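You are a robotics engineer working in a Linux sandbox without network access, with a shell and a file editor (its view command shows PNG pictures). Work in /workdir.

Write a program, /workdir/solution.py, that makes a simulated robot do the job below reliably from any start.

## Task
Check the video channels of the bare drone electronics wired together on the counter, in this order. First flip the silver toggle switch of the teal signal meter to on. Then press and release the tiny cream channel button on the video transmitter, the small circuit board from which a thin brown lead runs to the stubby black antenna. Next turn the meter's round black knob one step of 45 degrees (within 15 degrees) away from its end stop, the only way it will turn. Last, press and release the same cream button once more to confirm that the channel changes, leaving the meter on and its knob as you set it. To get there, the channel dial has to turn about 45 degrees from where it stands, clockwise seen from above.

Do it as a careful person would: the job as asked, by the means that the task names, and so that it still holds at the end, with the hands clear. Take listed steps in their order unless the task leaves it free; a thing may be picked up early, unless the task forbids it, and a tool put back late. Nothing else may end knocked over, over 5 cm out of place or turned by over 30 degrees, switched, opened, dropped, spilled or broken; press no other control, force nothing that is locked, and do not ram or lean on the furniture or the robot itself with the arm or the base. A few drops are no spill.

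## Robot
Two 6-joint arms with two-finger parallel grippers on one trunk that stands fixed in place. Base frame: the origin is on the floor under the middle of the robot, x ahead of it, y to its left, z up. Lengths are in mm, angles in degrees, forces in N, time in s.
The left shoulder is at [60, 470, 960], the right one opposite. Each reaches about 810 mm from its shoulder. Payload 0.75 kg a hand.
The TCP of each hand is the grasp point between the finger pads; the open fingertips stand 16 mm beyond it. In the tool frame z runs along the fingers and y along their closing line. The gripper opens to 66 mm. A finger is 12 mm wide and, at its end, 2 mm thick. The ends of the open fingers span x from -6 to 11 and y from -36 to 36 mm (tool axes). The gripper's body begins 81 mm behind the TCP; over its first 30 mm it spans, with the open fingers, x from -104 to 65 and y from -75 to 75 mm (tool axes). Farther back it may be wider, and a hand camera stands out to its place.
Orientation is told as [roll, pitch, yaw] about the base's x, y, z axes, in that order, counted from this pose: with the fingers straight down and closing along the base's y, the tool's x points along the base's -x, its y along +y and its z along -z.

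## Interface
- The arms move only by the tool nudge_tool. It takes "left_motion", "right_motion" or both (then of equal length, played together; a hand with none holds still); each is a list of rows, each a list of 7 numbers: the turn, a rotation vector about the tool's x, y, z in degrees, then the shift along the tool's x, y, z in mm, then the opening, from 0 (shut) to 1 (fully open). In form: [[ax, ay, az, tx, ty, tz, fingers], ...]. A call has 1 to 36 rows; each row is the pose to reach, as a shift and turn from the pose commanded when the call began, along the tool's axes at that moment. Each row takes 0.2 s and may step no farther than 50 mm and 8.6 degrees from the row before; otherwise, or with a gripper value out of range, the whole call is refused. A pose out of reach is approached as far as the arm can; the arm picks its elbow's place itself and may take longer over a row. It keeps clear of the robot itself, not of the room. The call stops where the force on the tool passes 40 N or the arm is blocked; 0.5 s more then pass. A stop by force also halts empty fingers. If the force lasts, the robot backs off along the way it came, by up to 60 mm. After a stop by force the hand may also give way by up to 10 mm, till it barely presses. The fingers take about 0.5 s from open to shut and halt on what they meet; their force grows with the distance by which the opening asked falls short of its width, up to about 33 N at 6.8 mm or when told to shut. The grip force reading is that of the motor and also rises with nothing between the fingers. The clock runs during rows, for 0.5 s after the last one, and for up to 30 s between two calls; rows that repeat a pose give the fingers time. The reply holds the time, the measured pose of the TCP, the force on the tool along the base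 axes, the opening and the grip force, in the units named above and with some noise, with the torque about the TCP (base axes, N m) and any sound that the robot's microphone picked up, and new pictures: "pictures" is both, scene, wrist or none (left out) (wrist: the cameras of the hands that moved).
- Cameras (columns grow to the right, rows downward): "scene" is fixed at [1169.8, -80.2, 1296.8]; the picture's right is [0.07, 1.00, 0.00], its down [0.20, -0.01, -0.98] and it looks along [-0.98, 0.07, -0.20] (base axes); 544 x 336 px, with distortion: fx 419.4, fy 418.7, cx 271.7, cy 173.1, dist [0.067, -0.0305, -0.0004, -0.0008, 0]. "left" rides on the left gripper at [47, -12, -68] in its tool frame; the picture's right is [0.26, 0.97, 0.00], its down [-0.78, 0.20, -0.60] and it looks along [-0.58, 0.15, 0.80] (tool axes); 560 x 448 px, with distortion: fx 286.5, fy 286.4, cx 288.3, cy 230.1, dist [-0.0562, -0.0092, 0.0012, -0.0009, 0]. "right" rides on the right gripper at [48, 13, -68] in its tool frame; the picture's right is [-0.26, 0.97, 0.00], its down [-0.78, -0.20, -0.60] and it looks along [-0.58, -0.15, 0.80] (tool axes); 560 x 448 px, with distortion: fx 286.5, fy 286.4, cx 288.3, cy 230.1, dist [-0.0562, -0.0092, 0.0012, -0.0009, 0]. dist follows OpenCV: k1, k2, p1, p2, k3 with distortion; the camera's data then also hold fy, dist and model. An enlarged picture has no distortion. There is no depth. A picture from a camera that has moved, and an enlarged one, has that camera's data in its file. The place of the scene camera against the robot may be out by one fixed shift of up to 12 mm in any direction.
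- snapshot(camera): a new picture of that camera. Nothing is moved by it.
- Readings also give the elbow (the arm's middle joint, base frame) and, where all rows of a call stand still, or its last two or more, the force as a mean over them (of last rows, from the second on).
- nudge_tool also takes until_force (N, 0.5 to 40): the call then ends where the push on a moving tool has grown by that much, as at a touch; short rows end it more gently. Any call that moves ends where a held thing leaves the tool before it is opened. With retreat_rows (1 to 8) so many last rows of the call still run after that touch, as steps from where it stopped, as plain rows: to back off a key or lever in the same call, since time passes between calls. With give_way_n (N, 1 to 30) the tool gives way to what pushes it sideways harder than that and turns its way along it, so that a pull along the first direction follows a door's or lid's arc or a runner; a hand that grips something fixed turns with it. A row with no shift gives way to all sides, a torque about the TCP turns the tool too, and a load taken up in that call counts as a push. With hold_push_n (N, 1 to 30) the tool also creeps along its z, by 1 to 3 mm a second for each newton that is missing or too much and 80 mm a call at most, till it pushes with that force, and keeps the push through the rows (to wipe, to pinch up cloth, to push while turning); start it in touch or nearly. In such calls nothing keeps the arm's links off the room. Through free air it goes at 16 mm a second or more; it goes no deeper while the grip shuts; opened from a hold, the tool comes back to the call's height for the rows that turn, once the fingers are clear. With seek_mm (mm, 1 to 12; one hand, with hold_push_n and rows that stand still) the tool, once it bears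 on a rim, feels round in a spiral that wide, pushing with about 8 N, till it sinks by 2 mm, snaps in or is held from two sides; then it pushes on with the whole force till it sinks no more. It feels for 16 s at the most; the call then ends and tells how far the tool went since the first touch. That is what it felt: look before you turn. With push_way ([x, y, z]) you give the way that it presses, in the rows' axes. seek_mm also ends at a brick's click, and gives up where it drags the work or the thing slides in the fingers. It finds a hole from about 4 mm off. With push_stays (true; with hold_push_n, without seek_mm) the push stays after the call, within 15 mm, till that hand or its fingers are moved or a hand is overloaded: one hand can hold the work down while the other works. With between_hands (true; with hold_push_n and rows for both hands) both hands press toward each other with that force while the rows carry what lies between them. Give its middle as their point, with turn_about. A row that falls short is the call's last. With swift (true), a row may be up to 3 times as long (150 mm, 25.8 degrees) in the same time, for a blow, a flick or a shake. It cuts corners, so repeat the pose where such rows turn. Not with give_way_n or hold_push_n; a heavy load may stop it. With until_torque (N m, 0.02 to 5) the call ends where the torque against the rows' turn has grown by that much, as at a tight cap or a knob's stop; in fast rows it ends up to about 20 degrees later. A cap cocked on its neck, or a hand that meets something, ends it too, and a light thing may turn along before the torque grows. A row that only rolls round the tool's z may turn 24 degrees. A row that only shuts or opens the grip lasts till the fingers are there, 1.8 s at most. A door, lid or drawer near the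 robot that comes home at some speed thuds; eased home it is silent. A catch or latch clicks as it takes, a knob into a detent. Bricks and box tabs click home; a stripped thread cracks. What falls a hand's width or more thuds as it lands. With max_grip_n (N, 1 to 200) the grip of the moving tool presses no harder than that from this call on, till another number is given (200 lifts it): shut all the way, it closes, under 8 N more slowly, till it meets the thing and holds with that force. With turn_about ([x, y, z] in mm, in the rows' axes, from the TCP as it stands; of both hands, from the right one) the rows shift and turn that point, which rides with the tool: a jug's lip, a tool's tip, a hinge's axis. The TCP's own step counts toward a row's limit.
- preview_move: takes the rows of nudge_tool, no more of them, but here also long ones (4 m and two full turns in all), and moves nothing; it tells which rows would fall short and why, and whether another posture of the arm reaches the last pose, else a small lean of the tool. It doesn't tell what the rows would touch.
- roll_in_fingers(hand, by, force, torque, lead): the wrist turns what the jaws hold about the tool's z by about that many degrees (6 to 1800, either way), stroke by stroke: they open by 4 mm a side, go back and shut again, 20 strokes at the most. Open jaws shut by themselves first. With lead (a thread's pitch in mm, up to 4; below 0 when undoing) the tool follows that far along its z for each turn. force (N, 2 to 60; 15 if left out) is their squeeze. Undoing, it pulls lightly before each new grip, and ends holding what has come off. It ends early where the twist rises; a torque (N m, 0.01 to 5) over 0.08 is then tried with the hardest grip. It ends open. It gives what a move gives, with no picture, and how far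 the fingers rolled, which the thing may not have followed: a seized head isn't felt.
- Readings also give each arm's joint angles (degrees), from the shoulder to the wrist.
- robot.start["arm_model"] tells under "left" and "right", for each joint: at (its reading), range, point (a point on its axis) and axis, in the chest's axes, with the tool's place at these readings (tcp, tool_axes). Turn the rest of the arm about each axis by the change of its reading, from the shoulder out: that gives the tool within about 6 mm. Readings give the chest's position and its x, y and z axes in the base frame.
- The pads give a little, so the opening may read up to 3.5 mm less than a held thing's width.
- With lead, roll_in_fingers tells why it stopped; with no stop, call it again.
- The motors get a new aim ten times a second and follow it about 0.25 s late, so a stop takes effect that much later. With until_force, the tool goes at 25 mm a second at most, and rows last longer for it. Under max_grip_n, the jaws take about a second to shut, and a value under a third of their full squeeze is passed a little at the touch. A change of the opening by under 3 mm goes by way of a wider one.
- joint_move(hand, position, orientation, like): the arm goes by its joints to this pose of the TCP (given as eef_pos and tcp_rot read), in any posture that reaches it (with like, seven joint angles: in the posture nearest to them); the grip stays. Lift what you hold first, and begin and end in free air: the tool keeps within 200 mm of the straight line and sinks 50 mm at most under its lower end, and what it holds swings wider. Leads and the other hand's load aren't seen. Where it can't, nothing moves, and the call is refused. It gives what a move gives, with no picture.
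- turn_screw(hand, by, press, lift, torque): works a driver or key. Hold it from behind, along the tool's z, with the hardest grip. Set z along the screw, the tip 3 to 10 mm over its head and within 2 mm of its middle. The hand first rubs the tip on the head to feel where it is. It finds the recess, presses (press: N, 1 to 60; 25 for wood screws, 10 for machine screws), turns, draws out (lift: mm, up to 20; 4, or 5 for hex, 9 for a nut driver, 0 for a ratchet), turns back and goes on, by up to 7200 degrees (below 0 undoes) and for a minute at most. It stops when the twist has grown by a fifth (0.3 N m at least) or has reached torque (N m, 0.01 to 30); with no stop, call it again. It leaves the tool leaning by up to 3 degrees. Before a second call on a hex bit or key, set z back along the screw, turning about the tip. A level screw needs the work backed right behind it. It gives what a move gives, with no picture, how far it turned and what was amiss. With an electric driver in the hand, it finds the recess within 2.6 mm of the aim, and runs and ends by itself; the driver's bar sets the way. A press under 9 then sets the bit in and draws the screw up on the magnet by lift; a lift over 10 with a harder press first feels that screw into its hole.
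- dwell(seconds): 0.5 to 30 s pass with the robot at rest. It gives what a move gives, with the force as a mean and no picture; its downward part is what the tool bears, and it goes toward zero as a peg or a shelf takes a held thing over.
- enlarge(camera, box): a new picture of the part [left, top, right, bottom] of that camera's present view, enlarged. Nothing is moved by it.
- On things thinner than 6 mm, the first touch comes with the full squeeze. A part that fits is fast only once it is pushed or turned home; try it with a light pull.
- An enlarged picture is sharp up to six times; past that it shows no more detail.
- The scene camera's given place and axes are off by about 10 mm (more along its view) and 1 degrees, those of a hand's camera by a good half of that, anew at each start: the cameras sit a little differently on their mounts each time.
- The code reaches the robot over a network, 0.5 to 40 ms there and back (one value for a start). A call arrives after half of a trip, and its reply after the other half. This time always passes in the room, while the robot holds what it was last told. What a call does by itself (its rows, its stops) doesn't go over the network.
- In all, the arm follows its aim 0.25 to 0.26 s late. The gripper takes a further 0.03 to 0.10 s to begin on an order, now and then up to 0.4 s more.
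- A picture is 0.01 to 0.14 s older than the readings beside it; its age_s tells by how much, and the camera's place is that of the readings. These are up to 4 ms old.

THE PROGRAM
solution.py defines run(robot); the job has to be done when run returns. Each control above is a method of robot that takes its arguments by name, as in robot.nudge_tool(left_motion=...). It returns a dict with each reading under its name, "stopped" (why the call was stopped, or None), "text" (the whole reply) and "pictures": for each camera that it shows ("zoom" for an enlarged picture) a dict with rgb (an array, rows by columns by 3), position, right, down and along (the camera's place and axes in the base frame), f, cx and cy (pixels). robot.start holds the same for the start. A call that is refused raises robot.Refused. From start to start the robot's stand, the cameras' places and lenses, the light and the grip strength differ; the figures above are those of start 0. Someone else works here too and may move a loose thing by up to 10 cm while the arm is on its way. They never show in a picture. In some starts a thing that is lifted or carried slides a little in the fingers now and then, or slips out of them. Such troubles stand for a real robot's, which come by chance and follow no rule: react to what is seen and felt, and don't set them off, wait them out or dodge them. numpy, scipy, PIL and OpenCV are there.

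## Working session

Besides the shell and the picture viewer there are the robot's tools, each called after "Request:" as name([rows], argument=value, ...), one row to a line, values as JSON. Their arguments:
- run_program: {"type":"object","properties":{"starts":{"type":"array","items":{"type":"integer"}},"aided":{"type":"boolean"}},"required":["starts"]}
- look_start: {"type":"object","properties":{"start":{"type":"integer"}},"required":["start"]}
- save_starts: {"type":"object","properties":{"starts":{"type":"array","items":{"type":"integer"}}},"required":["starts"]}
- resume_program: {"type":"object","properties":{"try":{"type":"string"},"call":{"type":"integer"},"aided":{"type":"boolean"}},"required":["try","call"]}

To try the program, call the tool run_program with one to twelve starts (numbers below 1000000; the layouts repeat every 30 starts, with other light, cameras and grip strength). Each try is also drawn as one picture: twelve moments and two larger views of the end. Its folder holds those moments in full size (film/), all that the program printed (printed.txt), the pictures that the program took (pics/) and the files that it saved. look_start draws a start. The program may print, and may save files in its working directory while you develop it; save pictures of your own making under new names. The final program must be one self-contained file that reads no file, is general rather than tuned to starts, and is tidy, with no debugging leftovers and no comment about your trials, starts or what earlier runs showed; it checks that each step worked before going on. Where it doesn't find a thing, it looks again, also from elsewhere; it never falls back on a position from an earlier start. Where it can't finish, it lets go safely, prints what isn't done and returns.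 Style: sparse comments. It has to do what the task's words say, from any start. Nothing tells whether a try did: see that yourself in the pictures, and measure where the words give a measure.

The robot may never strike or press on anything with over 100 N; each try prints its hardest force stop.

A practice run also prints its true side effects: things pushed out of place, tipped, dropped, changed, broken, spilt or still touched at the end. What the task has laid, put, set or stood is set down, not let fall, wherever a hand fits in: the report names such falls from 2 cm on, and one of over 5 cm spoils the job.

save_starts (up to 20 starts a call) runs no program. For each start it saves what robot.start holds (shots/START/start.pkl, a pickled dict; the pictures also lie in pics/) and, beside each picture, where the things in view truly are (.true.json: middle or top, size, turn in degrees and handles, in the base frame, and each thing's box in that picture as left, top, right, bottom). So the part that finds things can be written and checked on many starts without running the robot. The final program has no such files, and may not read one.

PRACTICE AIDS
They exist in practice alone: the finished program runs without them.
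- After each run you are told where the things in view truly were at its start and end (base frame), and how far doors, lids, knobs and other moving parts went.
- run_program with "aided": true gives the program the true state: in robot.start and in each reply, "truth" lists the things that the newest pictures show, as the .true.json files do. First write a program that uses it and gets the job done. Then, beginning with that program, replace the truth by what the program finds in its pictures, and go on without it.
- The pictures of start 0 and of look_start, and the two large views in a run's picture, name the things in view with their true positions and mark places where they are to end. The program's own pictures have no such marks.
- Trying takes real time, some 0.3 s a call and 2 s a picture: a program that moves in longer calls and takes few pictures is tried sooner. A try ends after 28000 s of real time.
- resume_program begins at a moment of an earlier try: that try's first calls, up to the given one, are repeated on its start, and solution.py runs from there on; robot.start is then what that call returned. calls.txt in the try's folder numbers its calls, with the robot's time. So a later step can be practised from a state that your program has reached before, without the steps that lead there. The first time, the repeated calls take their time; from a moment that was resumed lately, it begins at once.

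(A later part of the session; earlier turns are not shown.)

Request:
run_program(starts=[0], aided=true)

```text
start 0: the program crashed; ended at 2 s after 2 calls; force stops 0; side effects: none; picture: runs/004_start0/film.png
truly, at the start (base frame, mm): meter power switch middle [443.0, -42.0, 987.0], turned to -18.0 degrees (shut -18.0, open 18.0); channel dial middle [446.0, -88.0, 985.0], turned to -0.0 degrees (shut 0.0, open 180.0); battery pack middle [461.0, 455.0, 949.0], turned -87.0 degrees; black battery lead middle [462.0, 406.0, 949.0]; balance lead middle [464.0, 407.0, 946.0]; red battery lead middle [468.0, 406.0, 949.0]; balance plug middle [459.0, 385.0, 942.0], turned -134.0 degrees; third drone motor bell middle [400.0, 308.0, 950.0], turned to -0.0 degrees (shut 0.0, open 360.0); battery plug middle [468.0, 377.0, 943.0], turned 78.0 degrees; drone power socket middle [469.0, 371.0, 943.0], turned 78.0 degrees; motor leads middle [432.0, 304.0, 946.0]; red power lead middle [477.0, 337.0, 942.0]; fourth drone motor middle [413.0, 267.0, 947.0], turned 9.0 degrees; motor leads middle [436.0, 281.0, 945.0]; fourth drone motor bell middle [411.0, 258.0, 947.0], turned to 0.2 degrees (shut 0.0, open 360.0); flight stack case lid middle [546.0, 375.0, 974.0], turned to -0.0 degrees (shut 0.0, open 170.0)
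truly, at the end (base frame, mm): meter power switch middle [443.0, -42.0, 987.0], turned to -18.0 degrees (shut -18.0, open 18.0); channel dial middle [446.0, -88.0, 985.0], turned to -0.0 degrees (shut 0.0, open 180.0); radio receiver middle [485.0, 174.0, 942.0], turned -88.0 degrees; transmitter control wire middle [497.0, 188.0, 944.0]; transmitter video wire middle [503.0, 189.0, 945.0]; transmitter power wire middle [502.0, 190.0, 943.0]; receiver aerial middle [487.0, 137.0, 946.0], turned -75.0 degrees; video transmitter board middle [505.0, 144.0, 943.0], turned 108.0 degrees; flight controller board middle [491.0, 230.0, 944.0], turned -84.0 degrees; antenna lead plug middle [518.0, 119.0, 945.0], turned 109.0 degrees; ribbon cable middle [480.0, 260.0, 944.0]; fourth drone motor bell middle [411.0, 258.0, 947.0], turned to 0.2 degrees (shut 0.0, open 360.0); fourth drone motor middle [413.0, 267.0, 947.0], turned 9.0 degrees; drone camera middle [513.0, 279.0, 946.0], turned -80.0 degrees; motor leads middle [436.0, 281.0, 945.0]; second drone motor bell middle [543.0, 268.0, 947.0], turned to 0.0 degrees (shut 0.0, open 360.0)
truly, parts that move: meter power switch turns from -18 (shut) to 18 (open) degrees: -18 at the start, -18 to -18 on the way, -18 at the end; channel dial turns from 0 (shut) to 180 (open) degrees: -0 at the start, -0 to -0 on the way, -0 at the end; third drone motor bell turns from 0 (shut) to 360 (open) degrees: -0 at the start, -0 to -0 on the way, -0 at the end; fourth drone motor bell turns from 0 (shut) to 360 (open) degrees: 0.2 at the start, 0.2 to 0.2 on the way, 0.2 at the end; flight stack case lid turns from 0 (shut) to 170 (open) degrees: -0 at the start, -0 to -0 on the way, -0 at the end; second drone motor bell turns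 from 0 (shut) to 360 (open) degrees: 0 at the start, 0 to 0 on the way, 0 at the end
/workdir/runs/004_start0 ['.link', 'solution.py', 'printed.txt', 'pics'] ['Refused', 'start']
clock: 1.8
left_eef_pos: [469.3, 172.5, 1042.7]
left_tcp_rot: [0.0, 1.5, -34.7]
left_ft_force: [-22.0, 16.0, -11.2]
left_ft_torque: [0.1, 0.21, -0.03]
left_width: 66.0
left_grasp_force: 0.0
left_joint angles: [36.0, 34.6, 0.0, 42.1, 0.0, 104.8, 1.3]
left_elbow: [236.8, 340.9, 1173.0]
right_eef_pos: [300.4, -469.9, 1157.9]
right_tcp_rot: [0.1, 0.5, -0.2]
right_ft_force: [-0.6, 0.1, -1.6]
right_ft_torque: [-0.02, -0.33, 0.02]
right_width: 66.0
right_grasp_force: 0.1
right_joint angles: [0.0, -19.2, 0.0, 90.8, 0.1, 108.9, 0.2]
right_elbow: [16.9, -469.9, 1263.1]
chest position: [-0.0, 0.1, 960.1]
chest axes: [[1.0, -0.0001, 0.0], [0.0001, 1.0, 0.0], [0.0, 0.0, 1.0]]
Traceback (most recent call last):
  File "solution.py", line 7, in run
    r=robot.joint_move(hand='right',position=[470,-70,1080],orientation=[0,0,20])
Refused: it found no way there; nothing moved
```

```bash
cd /workdir; cat > solution.py <<'E'
import numpy as np, pickle, os, json
from scipy.spatial.transform import Rotation as Rot
def sh(r,h): print(r['clock'],r['stopped'],[r[h+k] for k in ('_eef_pos','_tcp_rot','_ft_force','_ft_torque','_width','_grasp_force','_joint angles')])
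def run(robot):
    r=robot.joint_move(hand='left',position=[470,160,1010],orientation=[0,0,-35]); sh(r,'left')
    r=robot.nudge_tool(left_motion=[[0,0,0,0,0,0,1]],pictures='both'); sh(r,'left')
    print(r.keys())
    for t in r['truth']:
        if 'trans' in t['name'] or 'anten' in t['name'] or 'rec' in t['name'] or 'button' in t['name']: print(t)
    r=robot.enlarge(camera='left',box=[150,60,430,284]); print(r['text']); print(r.keys()); print({k:v for k,v in r['pictures']['zoom'].items() if k!='rgb'}, r['pictures']['zoom']['rgb'].shape)
    r=robot.joint_move(hand='left',position=[485,155,985],orientation=[0,0,-35]); sh(r,'left')
    r=robot.nudge_tool(left_motion=[[0,0,0,0,0,0,1]],pictures='wrist'); sh(r,'left')
    for t in r['truth']:
        if 'button' in t['name']: print(t)
    r=robot.enlarge(camera='left',box=[180,100,400,276])
    r=robot.nudge_tool(left_motion=[[0,0,0,0,0,-10,0]],pictures='wrist'); sh(r,'left')
    r=robot.enlarge(camera='left',box=[180,100,400,276])
    r=robot.joint_move(hand='left',position=[300,470,1160],orientation=[0,0,0]); sh(r,'left')
    r=robot.joint_move(hand='right',position=[440,-80,1080],orientation=[0,0,20]); sh(r,'right')
    r=robot.nudge_tool(right_motion=[[0,0,0,0,0,0,1]],pictures='both'); sh(r,'right')
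    r=robot.enlarge(camera='right',box=[150,20,430,244])
E
```

```text
(no output)
```

Request:
run_program(starts=[0], aided=true)

```text
start 0: the program crashed; ended at 7 s after 10 calls; force stops 0; side effects: none; picture: runs/005_start0/film.png
truly, at the start (base frame, mm): meter power switch middle [443.0, -42.0, 987.0], turned to -18.0 degrees (shut -18.0, open 18.0); channel dial middle [446.0, -88.0, 985.0], turned to -0.0 degrees (shut 0.0, open 180.0); battery pack middle [461.0, 455.0, 949.0], turned -87.0 degrees; black battery lead middle [462.0, 406.0, 949.0]; balance lead middle [464.0, 407.0, 946.0]; red battery lead middle [468.0, 406.0, 949.0]; balance plug middle [459.0, 385.0, 942.0], turned -134.0 degrees; third drone motor bell middle [400.0, 308.0, 950.0], turned to -0.0 degrees (shut 0.0, open 360.0); battery plug middle [468.0, 377.0, 943.0], turned 78.0 degrees; drone power socket middle [469.0, 371.0, 943.0], turned 78.0 degrees; motor leads middle [432.0, 304.0, 946.0]; red power lead middle [477.0, 337.0, 942.0]; fourth drone motor middle [413.0, 267.0, 947.0], turned 9.0 degrees; motor leads middle [436.0, 281.0, 945.0]; fourth drone motor bell middle [411.0, 258.0, 947.0], turned to 0.2 degrees (shut 0.0, open 360.0); flight stack case lid middle [546.0, 375.0, 974.0], turned to -0.0 degrees (shut 0.0, open 170.0)
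truly, at the end (base frame, mm): meter power switch middle [443.0, -42.0, 987.0], turned to -18.0 degrees (shut -18.0, open 18.0); channel dial middle [446.0, -88.0, 985.0], turned to -0.0 degrees (shut 0.0, open 180.0); battery pack middle [461.0, 455.0, 949.0], turned -87.0 degrees; black battery lead middle [462.0, 406.0, 949.0]; red battery lead middle [468.0, 406.0, 949.0]; third drone motor bell middle [400.0, 308.0, 950.0], turned to -0.0 degrees (shut 0.0, open 360.0); battery plug middle [468.0, 377.0, 943.0], turned 78.0 degrees; drone power socket middle [469.0, 371.0, 943.0], turned 78.0 degrees; motor leads middle [432.0, 304.0, 946.0]; red power lead middle [477.0, 337.0, 942.0]; fourth drone motor middle [413.0, 267.0, 947.0], turned 9.0 degrees; motor leads middle [436.0, 281.0, 945.0]; fourth drone motor bell middle [411.0, 258.0, 947.0], turned to 0.2 degrees (shut 0.0, open 360.0); flight stack case lid middle [546.0, 375.0, 974.0], turned to -0.0 degrees (shut 0.0, open 170.0); speed controller board middle [474.0, 307.0, 946.0], turned -86.0 degrees; flight stack case middle [554.0, 382.0, 973.0], turned -51.0 degrees
truly, parts that move: meter power switch turns from -18 (shut) to 18 (open) degrees: -18 at the start, -18 to -18 on the way, -18 at the end; channel dial turns from 0 (shut) to 180 (open) degrees: -0 at the start, -0 to -0 on the way, -0 at the end; third drone motor bell turns from 0 (shut) to 360 (open) degrees: -0 at the start, -0 to -0 on the way, -0 at the end; fourth drone motor bell turns from 0 (shut) to 360 (open) degrees: 0.2 at the start, 0.2 to 0.2 on the way, 0.2 at the end; flight stack case lid turns from 0 (shut) to 170 (open) degrees: -0 at the start, -0 to -0 on the way, -0 at the end; channel button slides from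 0 (shut) to 0 (open) mm: -0 at the start, -0 to -0 on the way, -0 at the end
215.0, 946.0], [506.0, 162.0, 945.0]], 'top_z': 946.0}
{'name': 'transmitter power wire', 'centre': [502.0, 190.0, 943.0], 'corners': [[508.0, 163.0, 945.0], [499.0, 218.0, 946.0], [499.0, 218.0, 946.0], [508.0, 163.0, 945.0]], 'top_z': 946.0}
{'name': 'video transmitter board', 'centre': [505.0, 144.0, 943.0], 'size': [6.0, 22.0, 36.0], 'yaw': 108.0, 'tilt': 90, 'foot_top_z': [940.0, 946.0]}
{'name': 'antenna lead plug', 'centre': [518.0, 119.0, 945.0], 'size': [4.0, 4.0, 18.0], 'yaw': 109.0, 'tilt': 90, 'foot_top_z': [943.0, 947.0]}
{'name': 'antenna lead', 'centre': [527.0, 99.0, 945.0], 'corners': [[533.0, 88.0, 946.0], [521.0, 110.0, 945.0], [521.0, 110.0, 945.0], [533.0, 88.0, 946.0]], 'top_z': 946.0}
1.91 times; it has an f, cx and cy of its own
dict_keys(['stopped', 'text', '1.91 times; it has an f, cx and cy of its own', 'truth', 'pictures'])
{'position': array([ 424.5,  178.4, 1070.4]), 'right': array([0.3431, 0.9393, 0.0066]), 'down': array([ 0.7628, -0.2827,  0.5816]), 'along': array([ 0.5482, -0.1945, -0.8134]), 'f': 548.0, 'cx': 275.8, 'cy': 340.5, 'age_s': 0.078} (445, 560, 3)
3.3 None [[480.9, 155.8, 977.5], [0.2, 1.6, -34.9], [-21.6, 15.8, -6.9], [0.16, 0.36, 0.03], 66.0, 0.0, [36.8, 38.0, 0.0, 48.7, -0.1, 94.9, 1.9]]
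4.1 None [[481.3, 155.5, 977.2], [0.2, 1.5, -34.9], [-20.5, 15.1, -6.1], [0.15, 0.35, 0.02], 66.0, 0.1, [36.8, 38.1, 0.0, 48.6, -0.1, 94.9, 1.9]]
{'name': 'channel button', 'centre': [508.0, 128.0, 945.0], 'handles': [[508.0, 128.0, 946.0]], 'moves': 'slides', 'axis': [0.0, 0.0, -1.0], 'now': -0.0, 'shut_open': [0.0, 0.0]}
5.3 None [[483.2, 155.7, 986.6], [0.0, 1.1, -34.8], [-21.4, 15.3, -8.3], [-0.29, -0.25, -0.02], 0.0, 26.0, [36.6, 38.3, 0.0, 46.5, 0.0, 96.4, 1.7]]
7.2 None [[305.4, 468.8, 1155.6], [0.1, 1.0, 0.0], [11.0, -0.9, 8.7], [-0.02, -0.38, 0.07], 0.0, 26.0, [0.4, -18.1, 0.0, 90.3, -0.1, 108.8, 0.3]]
Traceback (most recent call last):
  File "solution.py", line 19, in run
    r=robot.joint_move(hand='right',position=[440,-80,1080],orientation=[0,0,20]); sh(r,'right')
Refused: it found no way there; nothing moved
```

```bash
cd /workdir; ls -R runs/005_start0; head -c 2500 runs/005_start0/printed.txt; cat runs/005_start0/calls.txt
```

```text
runs/005_start0:
calls.txt
film
film.png
pics
printed.txt
solution.py

runs/005_start0/film:
00_0s.png
01_0s.png
02_0s.png
03_3s.png
04_3s.png
05_3s.png
06_3s.png
07_3s.png
08_3s.png
09_7s.png
10_7s.png
11_7s.png

runs/005_start0/pics:
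000_left.json
000_left.png
000_right.json
000_right.png
000_scene.json
000_scene.png
002_left.json
002_left.png
002_scene.json
002_scene.png
003_zoom.json
003_zoom.png
005_left.json
005_left.png
006_zoom.json
006_zoom.png
007_left.json
007_left.png
008_zoom.json
008_zoom.png
1.8 None [[467.9, 163.1, 1002.3], [0.1, 1.6, -34.7], [-19.9, 14.7, -7.6], [0.2, 0.33, 0.0], 66.0, 0.0, [36.9, 34.0, 0.0, 50.9, 0.0, 96.7, 2.2]]
2.5 None [[469.1, 162.7, 1002.5], [0.1, 1.2, -34.9], [-13.2, 11.1, -4.4], [0.24, 0.31, 0.05], 66.0, 0.0, [36.9, 34.1, 0.0, 50.8, 0.0, 96.4, 2.0]]
dict_keys(['stopped', 'text', 'clock', 'left_eef_pos', 'left_tcp_rot', 'left_ft_force', 'left_mean force', 'left_ft_torque', 'left_width', 'left_grasp_force', 'left_joint angles', 'left_elbow', 'right_eef_pos', 'right_tcp_rot', 'right_ft_force', 'right_mean force', 'right_ft_torque', 'right_width', 'right_grasp_force', 'right_joint angles', 'right_elbow', "left joints allow a turn about the tool's z of", 'chest position', 'chest axes', 'truth', 'pictures'])
{'name': 'radio receiver', 'centre': [485.0, 174.0, 942.0], 'size': [22.0, 12.0, 5.0], 'yaw': -88.0, 'tilt': 0, 'foot_top_z': [940.0, 945.0]}
{'name': 'receiver aerial', 'centre': [487.0, 137.0, 946.0], 'size': [10.0, 60.0, 4.0], 'yaw': -75.0, 'tilt': 9, 'foot_top_z': [939.0, 953.0]}
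{'name': 'transmitter control wire', 'centre': [497.0, 188.0, 944.0], 'corners': [[496.0, 159.0, 945.0], [497.0, 217.0, 946.0], [497.0, 217.0, 946.0], [496.0, 159.0, 945.0]], 'top_z': 946.0}
{'name': 'receiver wires', 'centre': [485.0, 201.0, 944.0], 'corners': [[485.0, 186.0, 943.0], [483.0, 215.0, 946.0], [483.0, 215.0, 946.0], [485.0, 186.0, 943.0]], 'top_z': 946.0}
{'name': 'transmitter video wire', 'centre': [503.0, 189.0, 945.0], 'corners': [[506.0, 162.0, 945.0], [502.0, 215.0, 946.0], [502.0, 215.0, 946.0], [506.0, 162.0, 945.0]], 'top_z': 946.0}
{'name': 'transmitter power wire', 'centre': [502.0, 190.0, 943.0], 'corners': [[508.0, 163.0, 945.0], [499.0, 218.0, 946.0], [499.0, 218.0, 946.0], [508.0, 163.0, 945.0]], 'top_z': 946.0}
{'name': 'video transmitter board', 'centre': [505.0, 144.0, 943.0], 'size': [6.0, 22.0, 36.0], 'yaw': 108.0, 'tilt': 90, 'foot_top_z': [940.0, 946.0]}
{'name': 'antenna lead plug', 'centre': [518.0, 119.0, 945.0], 'size': [4.0, 4.0, 18.0], 'yaw': 109.0, 'tilt': 90, 'foot_top_z': [943.0, 947.0]}
{'name': 'antenna lead', 'centre': [527.0, 99.0, 945.0], 'corners': [[533.0, 88.0, 946.0], [521.0, 110.0, 945.0], [521.0, 110.0, 945.0], [533.0, 88.0, 946.0]], 'top_z': 946.0}
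1.91 times; it has an f, cx and cy of its own
dict_keys(['stopped', 'text', '1.91 times; it has an f, cx and cy of its own', 'truth', 'pictures'])
{'position': array([ 424.5,  178.4, 1070.4]), 'right': array([0.3431, 0.9393, 0.0066]), 'down1 1.8 s joint_move
2 2.5 s nudge_tool
3 2.5 s enlarge
4 3.3 s joint_move
5 4.1 s nudge_tool
6 4.1 s enlarge
7 5.3 s nudge_tool
8 5.3 s enlarge
9 7.2 s joint_move
```

View /workdir/runs/005_start0/film.png

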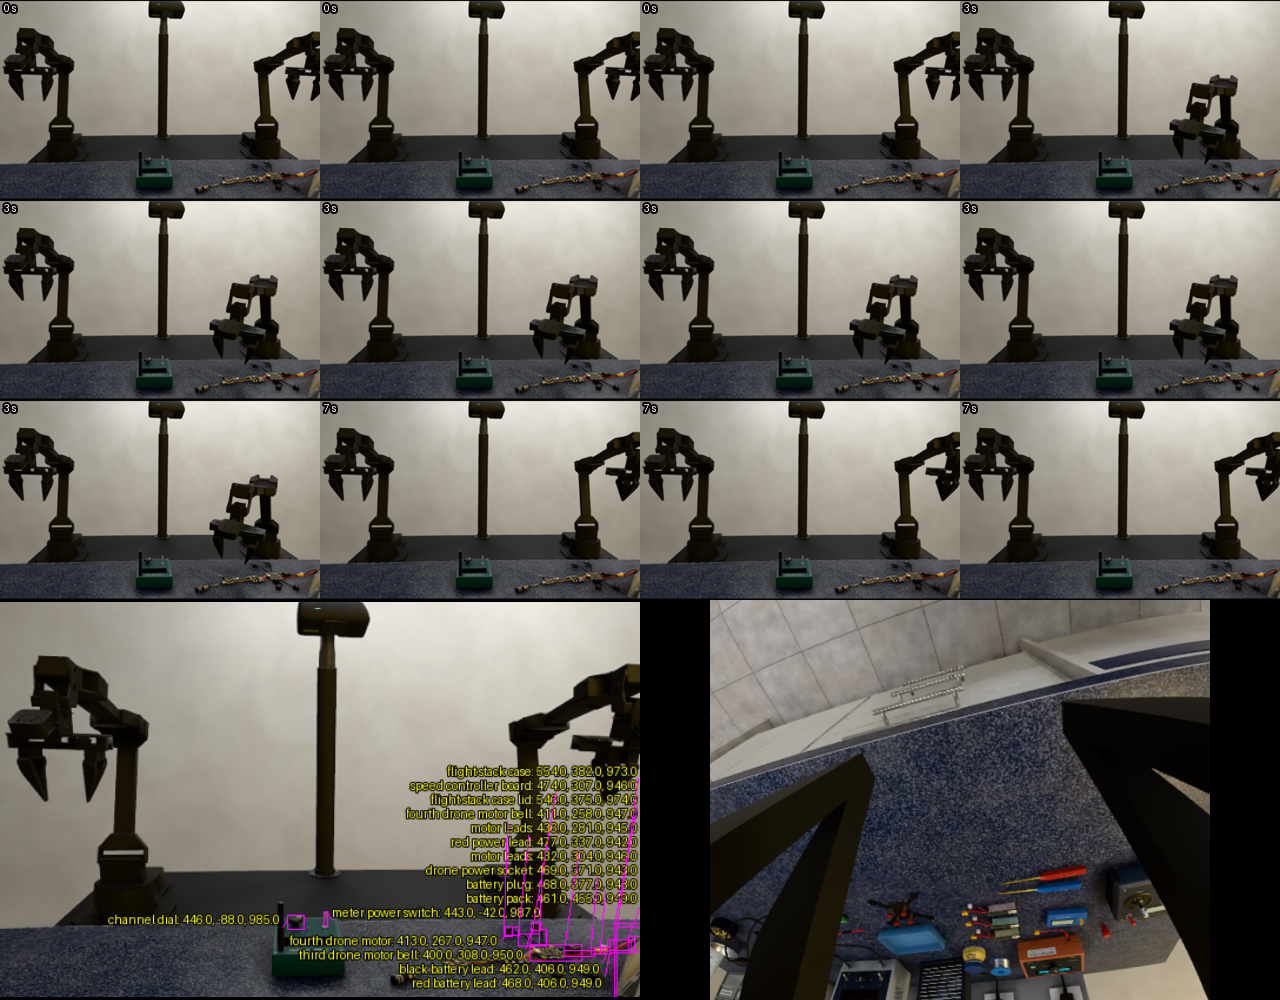

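```bash
cd /workdir; cat > mont.py <<'E'
import sys,glob,numpy as np,cv2
# usage: mont.py out ncols scale files...
out,nc,sc=sys.argv[1],int(sys.argv[2]),float(sys.argv[3])
fs=sys.argv[4:]
ims=[cv2.imread(f) for f in fs]
H=max(i.shape[0] for i in ims);W=max(i.shape[1] for i in ims)
T=[]
for f,i in zip(fs,ims):
    t=np.zeros((H,W,3),np.uint8);t[:i.shape[0],:i.shape[1]]=i
    t=cv2.resize(t,None,fx=sc,fy=sc,interpolation=cv2.INTER_AREA if sc<1 else cv2.INTER_CUBIC)
    p=f.split('/'); lab=(p[1] if len(p)>2 else '')+' '+p[-1][:-4]
    cv2.putText(t,lab,(3,12),0,0.4,(0,255,255),1);T.append(t)
while len(T)%nc:T.append(T[0]*0)
cv2.imwrite(out,np.vstack([np.hstack(T[i:i+nc]) for i in range(0,len(T),nc)]))
E
d=runs/005_start0/pics; python3 mont.py pics/a.png 3 1 $d/002_left.png $d/005_left.png $d/007_left.png $d/003_zoom.png $d/006_zoom.png $d/008_zoom.png
```

```text
(no output)
```

View /workdir/pics/a.png

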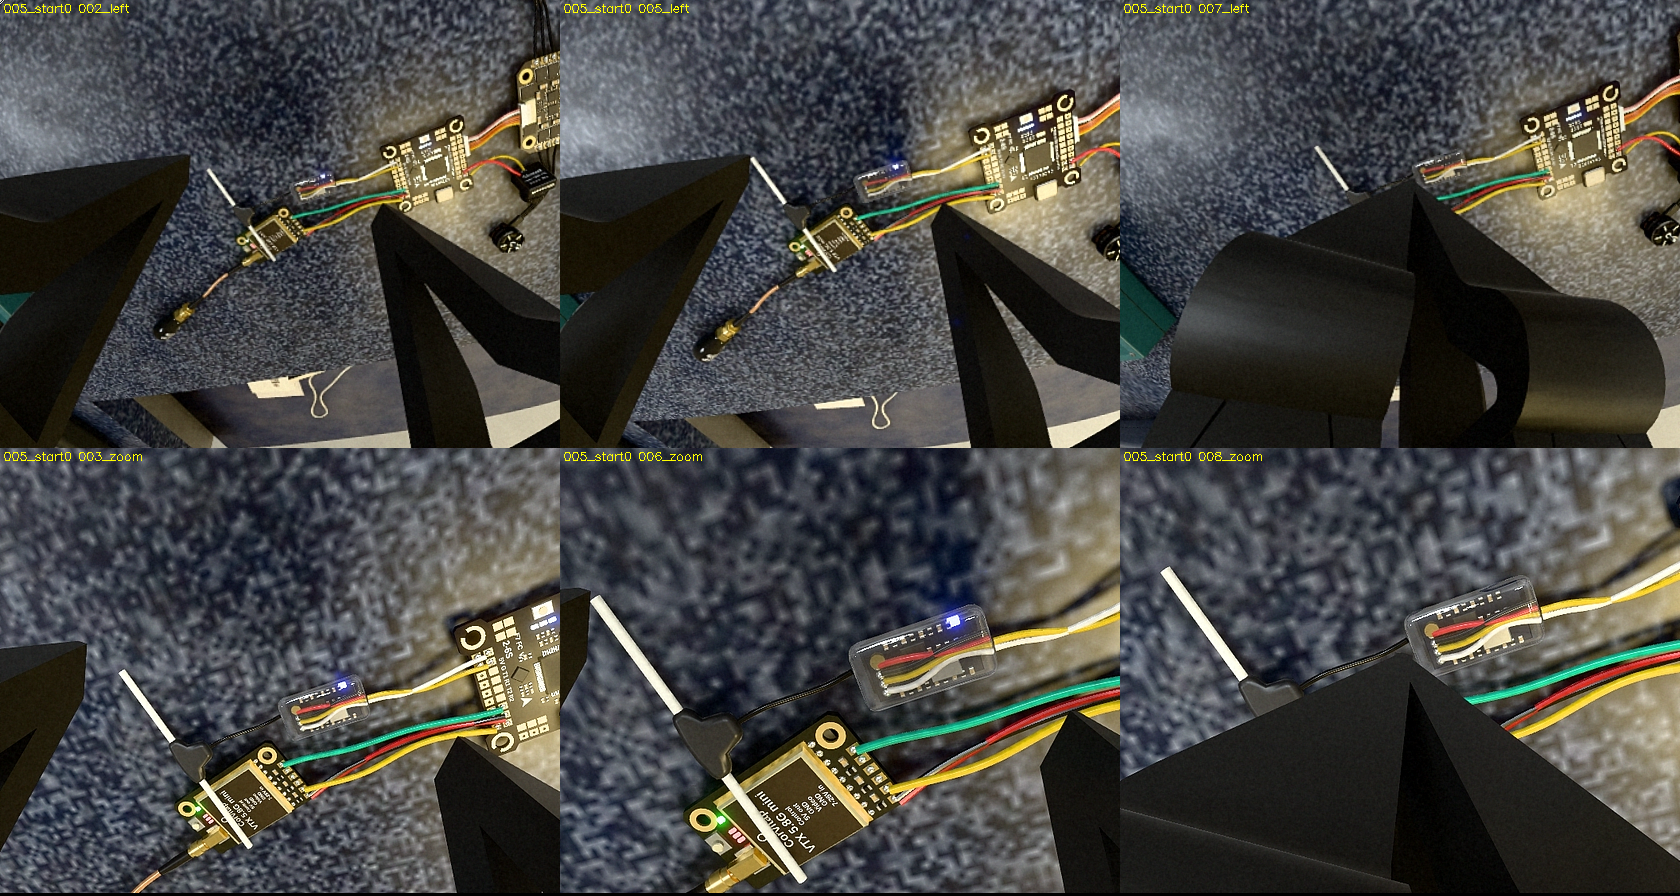

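```bash
cd /workdir; cat > lib.py <<'E'
import numpy as np, pickle, os, json
from scipy.spatial.transform import Rotation as Rot
R0=np.diag([-1.,1,-1])
def rot_of(rpy): return Rot.from_euler('xyz',rpy,degrees=True).as_matrix()@R0
def rpy_of(R): return Rot.from_matrix(R@R0).as_euler('xyz',degrees=True)
def rv(v): return Rot.from_rotvec(v,degrees=True).as_matrix()
def aim(az,tilt,spin=0):
    return rv([0,0,az])@rv([0,-tilt,0])@rv([0,0,spin])@R0
class Arm:
    def __init__(s,robot,h):
        s.robot,s.h=robot,h; s.take(robot.start); s.cp,s.cR=s.p.copy(),s.R.copy(); s.g=1.0 if robot.start[h+'_width']>5 else 0.
        s.sh=np.array([60,470 if h=='left' else -470,960.])
    def take(s,r):
        s.r=r;h=s.h;s.p=np.array(r[h+'_eef_pos']);s.R=rot_of(r[h+'_tcp_rot']);s.f=np.array(r[h+'_ft_force'])
    def az(s,p): return np.degrees(np.arctan2(p[1]-s.sh[1],p[0]-s.sh[0]))
    def show(s,tag=''):
        r,h=s.r,s.h
        extra=[l for l in r['text'].split('\n') if not l.startswith(('left','right','chest','clock'))]
        print(tag,r['clock'],r['stopped'],'p',s.p,'err',(s.p-s.cp).round(1),Rot.from_matrix(s.R@s.cR.T).as_rotvec(degrees=True).round(1),'F',s.f,r[h+'_ft_torque'],r[h+'_width'],r[h+'_grasp_force'],r[h+'_joint angles'],extra)
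    def row(s,p,R,g): return [*Rot.from_matrix(s.cR.T@R).as_rotvec(degrees=True),*(s.cR.T@(p-s.cp)),g]
    def go(s,p=None,R=None,g=None,step=30,hold=0,**kw):
        p=s.cp if p is None else np.array(p,float);R=s.cR if R is None else R
        if g is not None:s.g=g
        w=Rot.from_matrix(R@s.cR.T).as_rotvec(degrees=True)
        n=int(max(1,np.ceil(np.linalg.norm(p-s.cp)/step),np.ceil(np.linalg.norm(w)/7)))
        P=[(s.cp+(p-s.cp)*k/n,rv(w*k/n)@s.cR) for k in range(1,n+1)]+[(p,R)]*hold
        return s.play(P,**kw)
    def play(s,P,**kw):
        for i in range(0,len(P),36):
            Q=P[i:i+36]
            r=s.robot.nudge_tool(**{s.h+'_motion':[[float(x) for x in s.row(a,b,s.g)] for a,b in Q]},**kw)
            s.cp,s.cR=Q[-1];s.take(r)
            if r['stopped']: print('STOP',r['stopped']);break
        return r
    def look(s,target,R,dist,**kw):
        c=np.array([47,-12 if s.h=='left' else 12,-68.]);a=-c/np.linalg.norm(c)
        return s.go(np.array(target)-R@(c+a*dist),R,**kw)
    def snap(s): return s.robot.snapshot(camera=s.h)['pictures'][s.h]
    def zoom(s,c,k):
        w,h=280/k,224/k
        return s.robot.enlarge(camera=s.h,box=[int(c[0]-w),int(c[1]-h),int(c[0]+w),int(c[1]+h)])['pictures']['zoom']
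def proj(c,P):
    P=np.atleast_2d(P)-c['position'];z=P@c['along']
    return np.c_[c['cx']+c['f']*(P@c['right'])/z,c['cy']+c['f']*(P@c['down'])/z]
E
cat > solution.py <<'E'
import sys; sys.path.insert(0,'/workdir')
from lib import *
def run(robot):
    L,Rt=Arm(robot,'left'),Arm(robot,'right')
    m=np.array([465,-65,975.])
    Rt.look(m,aim(Rt.az(m),20),190,hold=2);Rt.show(); c=Rt.snap(); Rt.zoom(proj(c,m)[0],2)
    m=np.array([446,-65,980.])
    Rt.look(m,aim(Rt.az(m),20),140,hold=2);Rt.show(); c=Rt.snap(); Rt.zoom(proj(c,[446,-88,980])[0],4);Rt.zoom(proj(c,[446,-42,980])[0],4)
    Rt.go(Rt.cp+[0,0,40])
    Rt.look(m,aim(Rt.az(m),30,-85),190);Rt.show(); c=Rt.snap(); Rt.zoom(proj(c,m)[0],2)
    Rt.look(m,aim(Rt.az(m),30,-165),190,hold=2);Rt.show(); c=Rt.snap(); Rt.zoom(proj(c,m)[0],2)
    robot.snapshot(camera='scene')
    Rt.go([300,-470,1160],aim(0,0,-85))
    b=np.array([508,128,946.])
    L.go([400,250,1100],aim(L.az(b),20))
    for tilt,spin in [(10,0),(20,60),(30,110),(35,165)]:
        L.look(b,aim(L.az(b),tilt,spin),140,hold=2);L.show(); c=L.snap(); L.zoom(proj(c,b)[0],5)
    robot.snapshot(camera='scene')
E
```

```text
(no output)
```

Request:
run_program(starts=[0])

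```text
start 0: the program ran to its end; ended at 28 s after 30 calls; force stops 0; side effects: none; picture: runs/006_start0/film.png
truly, at the start (base frame, mm): meter power switch middle [443.0, -42.0, 987.0], turned to -18.0 degrees (shut -18.0, open 18.0); channel dial middle [446.0, -88.0, 985.0], turned to -0.0 degrees (shut 0.0, open 180.0); battery pack middle [461.0, 455.0, 949.0], turned -87.0 degrees; black battery lead middle [462.0, 406.0, 949.0]; balance lead middle [464.0, 407.0, 946.0]; red battery lead middle [468.0, 406.0, 949.0]; balance plug middle [459.0, 385.0, 942.0], turned -134.0 degrees; third drone motor bell middle [400.0, 308.0, 950.0], turned to -0.0 degrees (shut 0.0, open 360.0); battery plug middle [468.0, 377.0, 943.0], turned 78.0 degrees; drone power socket middle [469.0, 371.0, 943.0], turned 78.0 degrees; motor leads middle [432.0, 304.0, 946.0]; red power lead middle [477.0, 337.0, 942.0]; fourth drone motor middle [413.0, 267.0, 947.0], turned 9.0 degrees; motor leads middle [436.0, 281.0, 945.0]; fourth drone motor bell middle [411.0, 258.0, 947.0], turned to 0.2 degrees (shut 0.0, open 360.0); flight stack case lid middle [546.0, 375.0, 974.0], turned to -0.0 degrees (shut 0.0, open 170.0)
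truly, at the end (base frame, mm): meter power switch middle [443.0, -42.0, 987.0], turned to -18.0 degrees (shut -18.0, open 18.0); channel button middle [508.0, 128.0, 945.0], slid to -0.0 (shut 0.0, open 0.0); channel dial middle [446.0, -88.0, 985.0], turned to -0.0 degrees (shut 0.0, open 180.0); antenna lead plug middle [518.0, 119.0, 945.0], turned 109.0 degrees; video transmitter board middle [505.0, 144.0, 943.0], turned 108.0 degrees; receiver aerial middle [487.0, 137.0, 946.0], turned -75.0 degrees; aerial lead middle [484.0, 152.0, 944.0]; antenna lead middle [527.0, 99.0, 945.0]; radio receiver middle [484.0, 174.0, 942.0], turned -88.0 degrees; transmitter video wire middle [503.0, 189.0, 945.0]; transmitter control wire middle [497.0, 188.0, 944.0]; transmitter power wire middle [502.0, 190.0, 943.0]; antenna socket middle [538.0, 76.0, 947.0], turned -75.0 degrees; receiver wires middle [485.0, 201.0, 944.0]; stubby antenna middle [549.0, 54.0, 947.0], turned -75.0 degrees; flight controller board middle [491.0, 230.0, 944.0], turned -84.0 degrees
truly, parts that move: meter power switch turns from -18 (shut) to 18 (open) degrees: -18 at the start, -18 to -18 on the way, -18 at the end; channel dial turns from 0 (shut) to 180 (open) degrees: -0 at the start, -0 to -0 on the way, -0 at the end; third drone motor bell turns from 0 (shut) to 360 (open) degrees: -0 at the start, -0 to -0 on the way, -0 at the end; fourth drone motor bell turns from 0 (shut) to 360 (open) degrees: 0.2 at the start, 0.2 to 0.2 on the way, 0.2 at the end; flight stack case lid turns from 0 (shut) to 170 (open) degrees: -0 at the start, -0 to -0 on the way, -0 at the end; channel button slides from 0 (shut) to 0 (open) mm: -0 at the start, -0 to -0 on the way, -0 at the end
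 3.6 None p [ 391.7 -118.5 1032.8] err [-1.7 -3.5 -3.2] [-1.2  0.4 -0.4] F [-12.  -13.2  -6.2] [-0.16, 0.31, 0.02] 66.0 0.1 [47.2, 11.7, 0.0, 82.1, -1.5, 67.3, 2.8] []
 4.9 None p [ 408.3  -96.9 1008.4] err [-0.4 -4.5 -3.9] [-1.2  0.1 -0.4] F [-12.4 -14.8  -4.3] [-0.33, 0.19, -0.02] 66.0 0.1 [47.4, 17.5, 0.0, 78.4, -1.3, 65.1, 1.6] []
 9.2 None p [ 380.9  -46.3 1040.7] err [  3.    1.7 -19.4] [-2.3  1.  -0. ] F [14.  17.2  6.2] [-0.36, 0.32, -0.05] 66.0 0.1 [54.6, 16.1, 0.0, 76.6, -5.2, 60.1, 94.4] []
 12.5 None p [ 450.7  -57.  1081.5] err [-1.8  0.1 -4.5] [-0.9 -0.1  0.2] F [-16.8 -17.6 -12.2] [0.25, -0.35, 0.02] 66.0 0.3 [46.9, 23.3, 0.0, 58.3, -0.8, 69.0, 165.2] []
 20.5 None p [471.4 147.7 982.7] err [-0.5  2.3 -3.1] [ 0.5  0.1 -0.1] F [-16.5  15.6  -6.9] [-0.25, -0.22, -0.03] 66.0 0.1 [38.2, 27.2, 0.0, 66.6, -0.4, 76.7, 0.8] []
 23.2 None p [471.2 118.1 968.3] err [  1.5   0.6 -17.9] [ 1.7  1.5 -0.1] F [ 12.8 -10.5   0.4] [0.18, 0.27, 0.0] 66.0 0.0 [41.1, 25.8, 0.0, 73.0, -1.6, 63.5, 64.0] []
 25.8 None p [487.8 111.2 976.5] err [  1.8   0.5 -18.6] [ 1.7  1.3 -0.1] F [ 16.4 -13.7   2. ] [0.25, 0.38, -0.02] 66.0 0.2 [40.7, 22.8, 0.0, 78.9, -2.6, 50.5, 114.2] []
 28.3 None p [508.4 125.8 984.3] err [  0.2  -1.6 -18.2] [ 1.8  1.4 -0.3] F [ 16.7 -13.6   1.5] [0.24, 0.33, -0.01] 66.0 0.1 [37.6, 21.3, 0.0, 81.4, -0.6, 44.4, 165.1] []
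```

```bash
cd /workdir; d=runs/006_start0/pics; ls $d | grep png | tr '\n' ' '; fs=($(ls $d/*.png | grep -v 000_)); python3 mont.py pics/a.png 3 1 ${fs[@]:0:9};  python3 mont.py pics/b.png 2 1.4 $(ls $d/*zoom.png | tail -4)
```

```text
000_left.png 000_right.png 000_scene.png 002_right.png 003_zoom.png 005_right.png 006_zoom.png 007_zoom.png 011_right.png 012_zoom.png 015_right.png 016_zoom.png 017_scene.png 022_left.png 023_zoom.png 025_left.png 026_zoom.png 029_left.png 030_zoom.png 032_left.png 033_zoom.png 034_scene.png 
```

View /workdir/pics/a.png

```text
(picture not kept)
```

View /workdir/pics/b.png

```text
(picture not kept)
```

```bash
cd /workdir; ls . runs; cat runs/006_start0/pics/033_zoom.json; echo; cat runs/006_start0/pics/032_left.json; echo; cat runs/006_start0/pics/016_zoom.json; python3 - <<'E'
import pickle,numpy as np,sys
from lib import *
for s in range(0,30,2):
    d=pickle.load(open(f'shots/{s}/start.pkl','rb'))
    o=[]
    for h in ['left','right']:
        c=d['pictures'][h];R=rot_of(d[h+'_tcp_rot']);p=np.array(d[h+'_eef_pos'])
        o.append(((R.T@(c['position']-p)).round(1),(R.T@c['along']).round(3)))
    print(s,*o[0],*o[1],c['f'],c['cx'],c['cy'],c['dist'][:2],c['rgb'].shape)
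E
python3 mont.py pics/a.png 4 0.7 $(for s in 1 2 3 4 5 6 7 8 9 10 17 18; do echo shots/$s/pics/000_left.png; done)
```

```text
.:
__pycache__
lib.py
mont.py
pics
runs
shots
solution.py
start0
tab.py

runs:
002_start1
004_start0
005_start0
006_start0
{"position": [512.1, 122.1, 1067.0], "right": [-0.6124, -0.7904, -0.0116], "down": [-0.7892, 0.6107, 0.0648], "along": [-0.0442, 0.0488, -0.9979], "f": 1412.6, "cx": 291.2, "cy": 238.5, "age_s": 0.074}
{"position": [512.1, 122.1, 1067.0], "right": [-0.6125, -0.7903, -0.0116], "down": [-0.7892, 0.6107, 0.0651], "along": [-0.0444, 0.049, -0.9978], "f": 286.5, "cx": 288.3, "cy": 230.1, "fy": 286.4, "dist": [-0.0562, -0.0092, 0.0012, -0.0009, 0], "model": "radial", "age_s": 0.097}
{"position": [457.6, -47.9, 1164.2], "right": [0.7281, -0.6854, 0.0147], "down": [-0.6814, -0.7211, 0.1253], "along": [-0.0753, -0.1012, -0.992], "f": 554.8, "cx": 277.8, "cy": 233.6, "age_s": 0.069}0 [ 47.  -12.3 -66.9] [-0.577  0.152  0.802] [ 47.1  13.8 -66.9] [-0.577 -0.153  0.802] 286.5 288.3 230.1 [-0.0562 -0.0092] (448, 560, 3)
2 [ 46.7 -12.5 -66.8] [-0.577  0.152  0.803] [ 47.4  14.1 -67.3] [-0.576 -0.155  0.802] 286.5 288.3 230.1 [-0.0562 -0.0092] (448, 560, 3)
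4 [ 47.4 -12.3 -66.6] [-0.576  0.154  0.803] [ 49.   12.6 -67.3] [-0.577 -0.152  0.803] 286.5 288.3 230.1 [-0.0562 -0.0092] (448, 560, 3)
6 [ 46.9 -12.  -66.8] [-0.575  0.154  0.803] [ 48.5  13.5 -67.3] [-0.576 -0.151  0.803] 286.5 288.3 230.1 [-0.0562 -0.0092] (448, 560, 3)
8 [ 47.6 -12.2 -67. ] [-0.576  0.154  0.803] [ 48.7  13.1 -67.1] [-0.577 -0.151  0.803] 286.5 288.3 230.1 [-0.0562 -0.0092] (448, 560, 3)
10 [ 47.9 -12.9 -67.2] [-0.577  0.153  0.803] [ 47.   11.3 -67.4] [-0.575 -0.153  0.803] 286.5 288.3 230.1 [-0.0562 -0.0092] (448, 560, 3)
12 [ 48.  -12.1 -67.1] [-0.576  0.152  0.803] [ 49.   12.4 -67.2] [-0.577 -0.153  0.802] 286.5 288.3 230.1 [-0.0562 -0.0092] (448, 560, 3)
14 [ 47.4 -12.  -67. ] [-0.577  0.151  0.803] [ 48.8  13.2 -67.3] [-0.576 -0.154  0.803] 286.5 288.3 230.1 [-0.0562 -0.0092] (448, 560, 3)
16 [ 47.2 -12.2 -67.2] [-0.575  0.152  0.804] [ 48.2  13.4 -66.9] [-0.575 -0.153  0.804] 286.5 288.3 230.1 [-0.0562 -0.0092] (448, 560, 3)
18 [ 47.3 -13.3 -66.7] [-0.577  0.153  0.802] [ 45.6  13.5 -67.2] [-0.577 -0.153  0.802] 286.5 288.3 230.1 [-0.0562 -0.0092] (448, 560, 3)
20 [ 46.4 -12.3 -66. ] [-0.577  0.152  0.802] [ 47.2  14.1 -66.9] [-0.577 -0.153  0.802] 286.5 288.3 230.1 [-0.0562 -0.0092] (448, 560, 3)
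22 [ 48.2 -12.3 -67.1] [-0.576  0.152  0.803] [ 48.1  11.8 -67.5] [-0.576 -0.154  0.803] 286.5 288.3 230.1 [-0.0562 -0.0092] (448, 560, 3)
24 [ 46.9 -12.1 -65. ] [-0.578  0.153  0.802] [ 48.7  11.7 -67.6] [-0.578 -0.153  0.802] 286.5 288.3 230.1 [-0.0562 -0.0092] (448, 560, 3)
26 [ 47.4 -13.1 -67. ] [-0.576  0.153  0.803] [ 46.2  12.6 -67. ] [-0.576 -0.152  0.803] 286.5 288.3 230.1 [-0.0562 -0.0092] (448, 560, 3)
28 [ 47.9 -12.8 -66.7] [-0.579  0.152  0.801] [ 47.3  11.  -67. ] [-0.577 -0.154  0.802] 286.5 288.3 230.1 [-0.0562 -0.0092] (448, 560, 3)
```

View /workdir/pics/a.png

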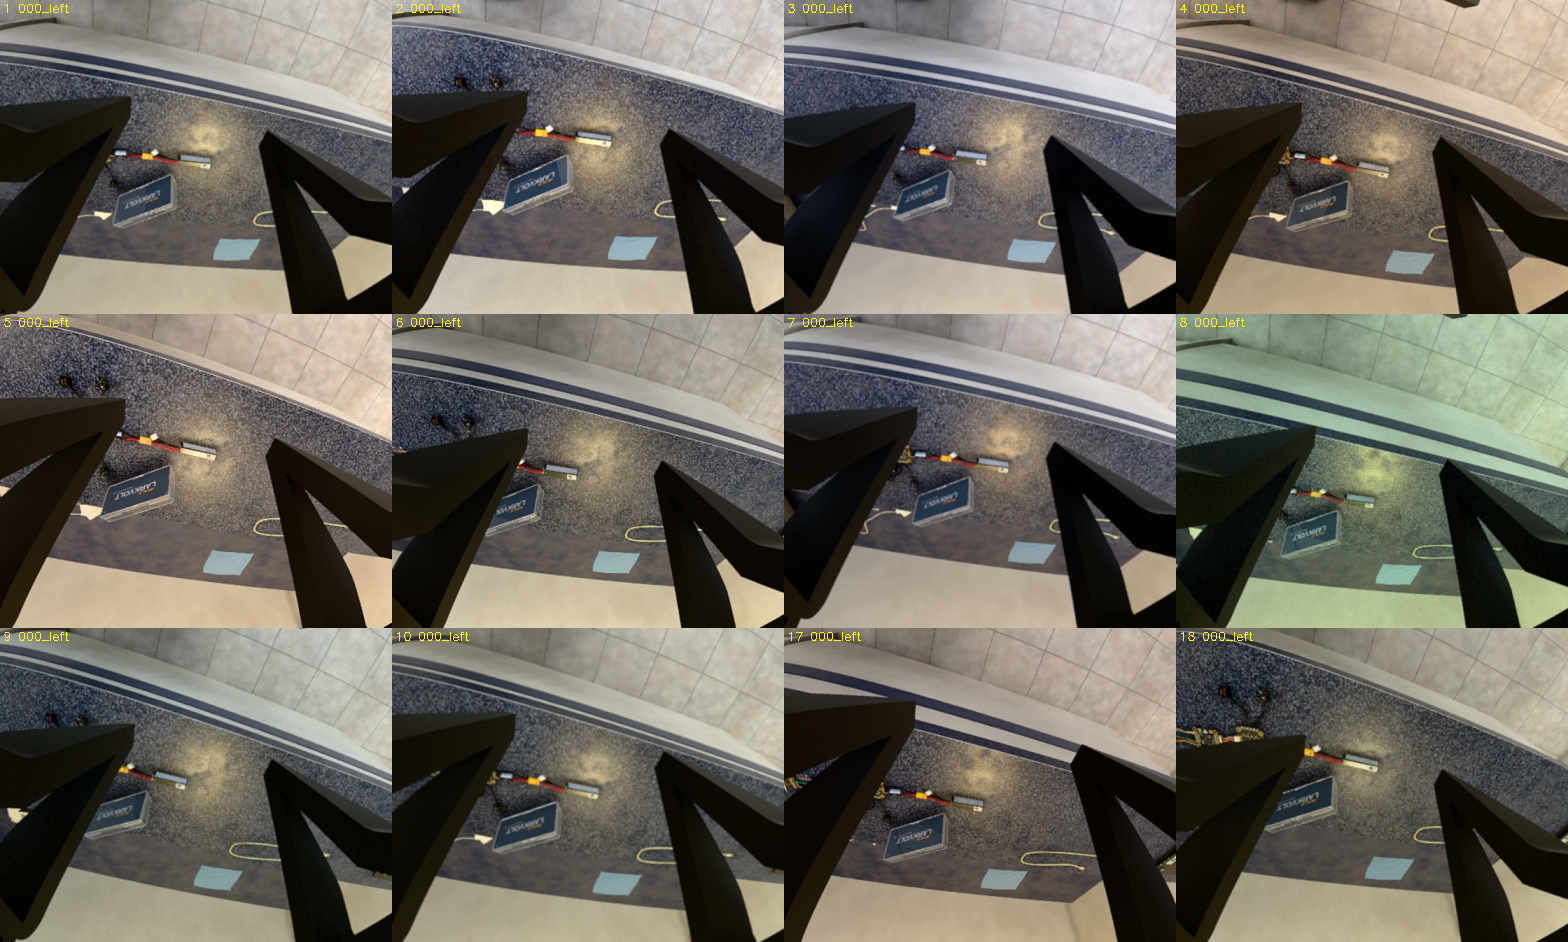

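```bash
cd /workdir; cat > solution.py <<'E'
import sys; sys.path.insert(0,'/workdir')
from lib import *
def run(robot):
    L,Rt=Arm(robot,'left'),Arm(robot,'right')
    out=[]
    for A in (L,Rt):
        A.go([420,A.sh[1],1250],aim(0,80))
        for g in (1,.66,.33,.1,0):
            A.go(g=g,hold=3); c=A.snap(); out.append((A.h,A.r[A.h+'_width'],A.p,A.R,c))
            print(A.r[A.h+'_width'],A.r[A.h+'_grasp_force'],end='; ')
            if g in (.1,0):
                z=A.zoom(proj(c,A.p+A.R@[2,0,14])[0],4); out.append((A.h,A.r[A.h+'_width'],A.p,A.R,z))
    pickle.dump(out,open('fing.pkl','wb'))
    # look at the left fingers from the right hand
    L.go([330,60,1250],aim(-60,90,0),g=0,hold=2);L.show()
    t=L.p+L.R@[0,0,5]
    Rt.go(g=1)
    Rt.look(t,aim(65,60,0),190,hold=2);Rt.show()
    c=Rt.snap();Rt.zoom(proj(c,t)[0],5)
    L.go(R=aim(-55,20,0),hold=2);t=L.p+L.R@[0,0,5];c=Rt.snap();Rt.zoom(proj(c,t)[0],5)
    L.go(R=aim(-55,10,30),hold=2);t=L.p+L.R@[0,0,5];Rt.zoom(proj(c,t)[0],5)
    L.go(R=aim(-55,10,-60),hold=2);t=L.p+L.R@[0,0,5];Rt.zoom(proj(c,t)[0],5)
E
```

```text
(no output)
```

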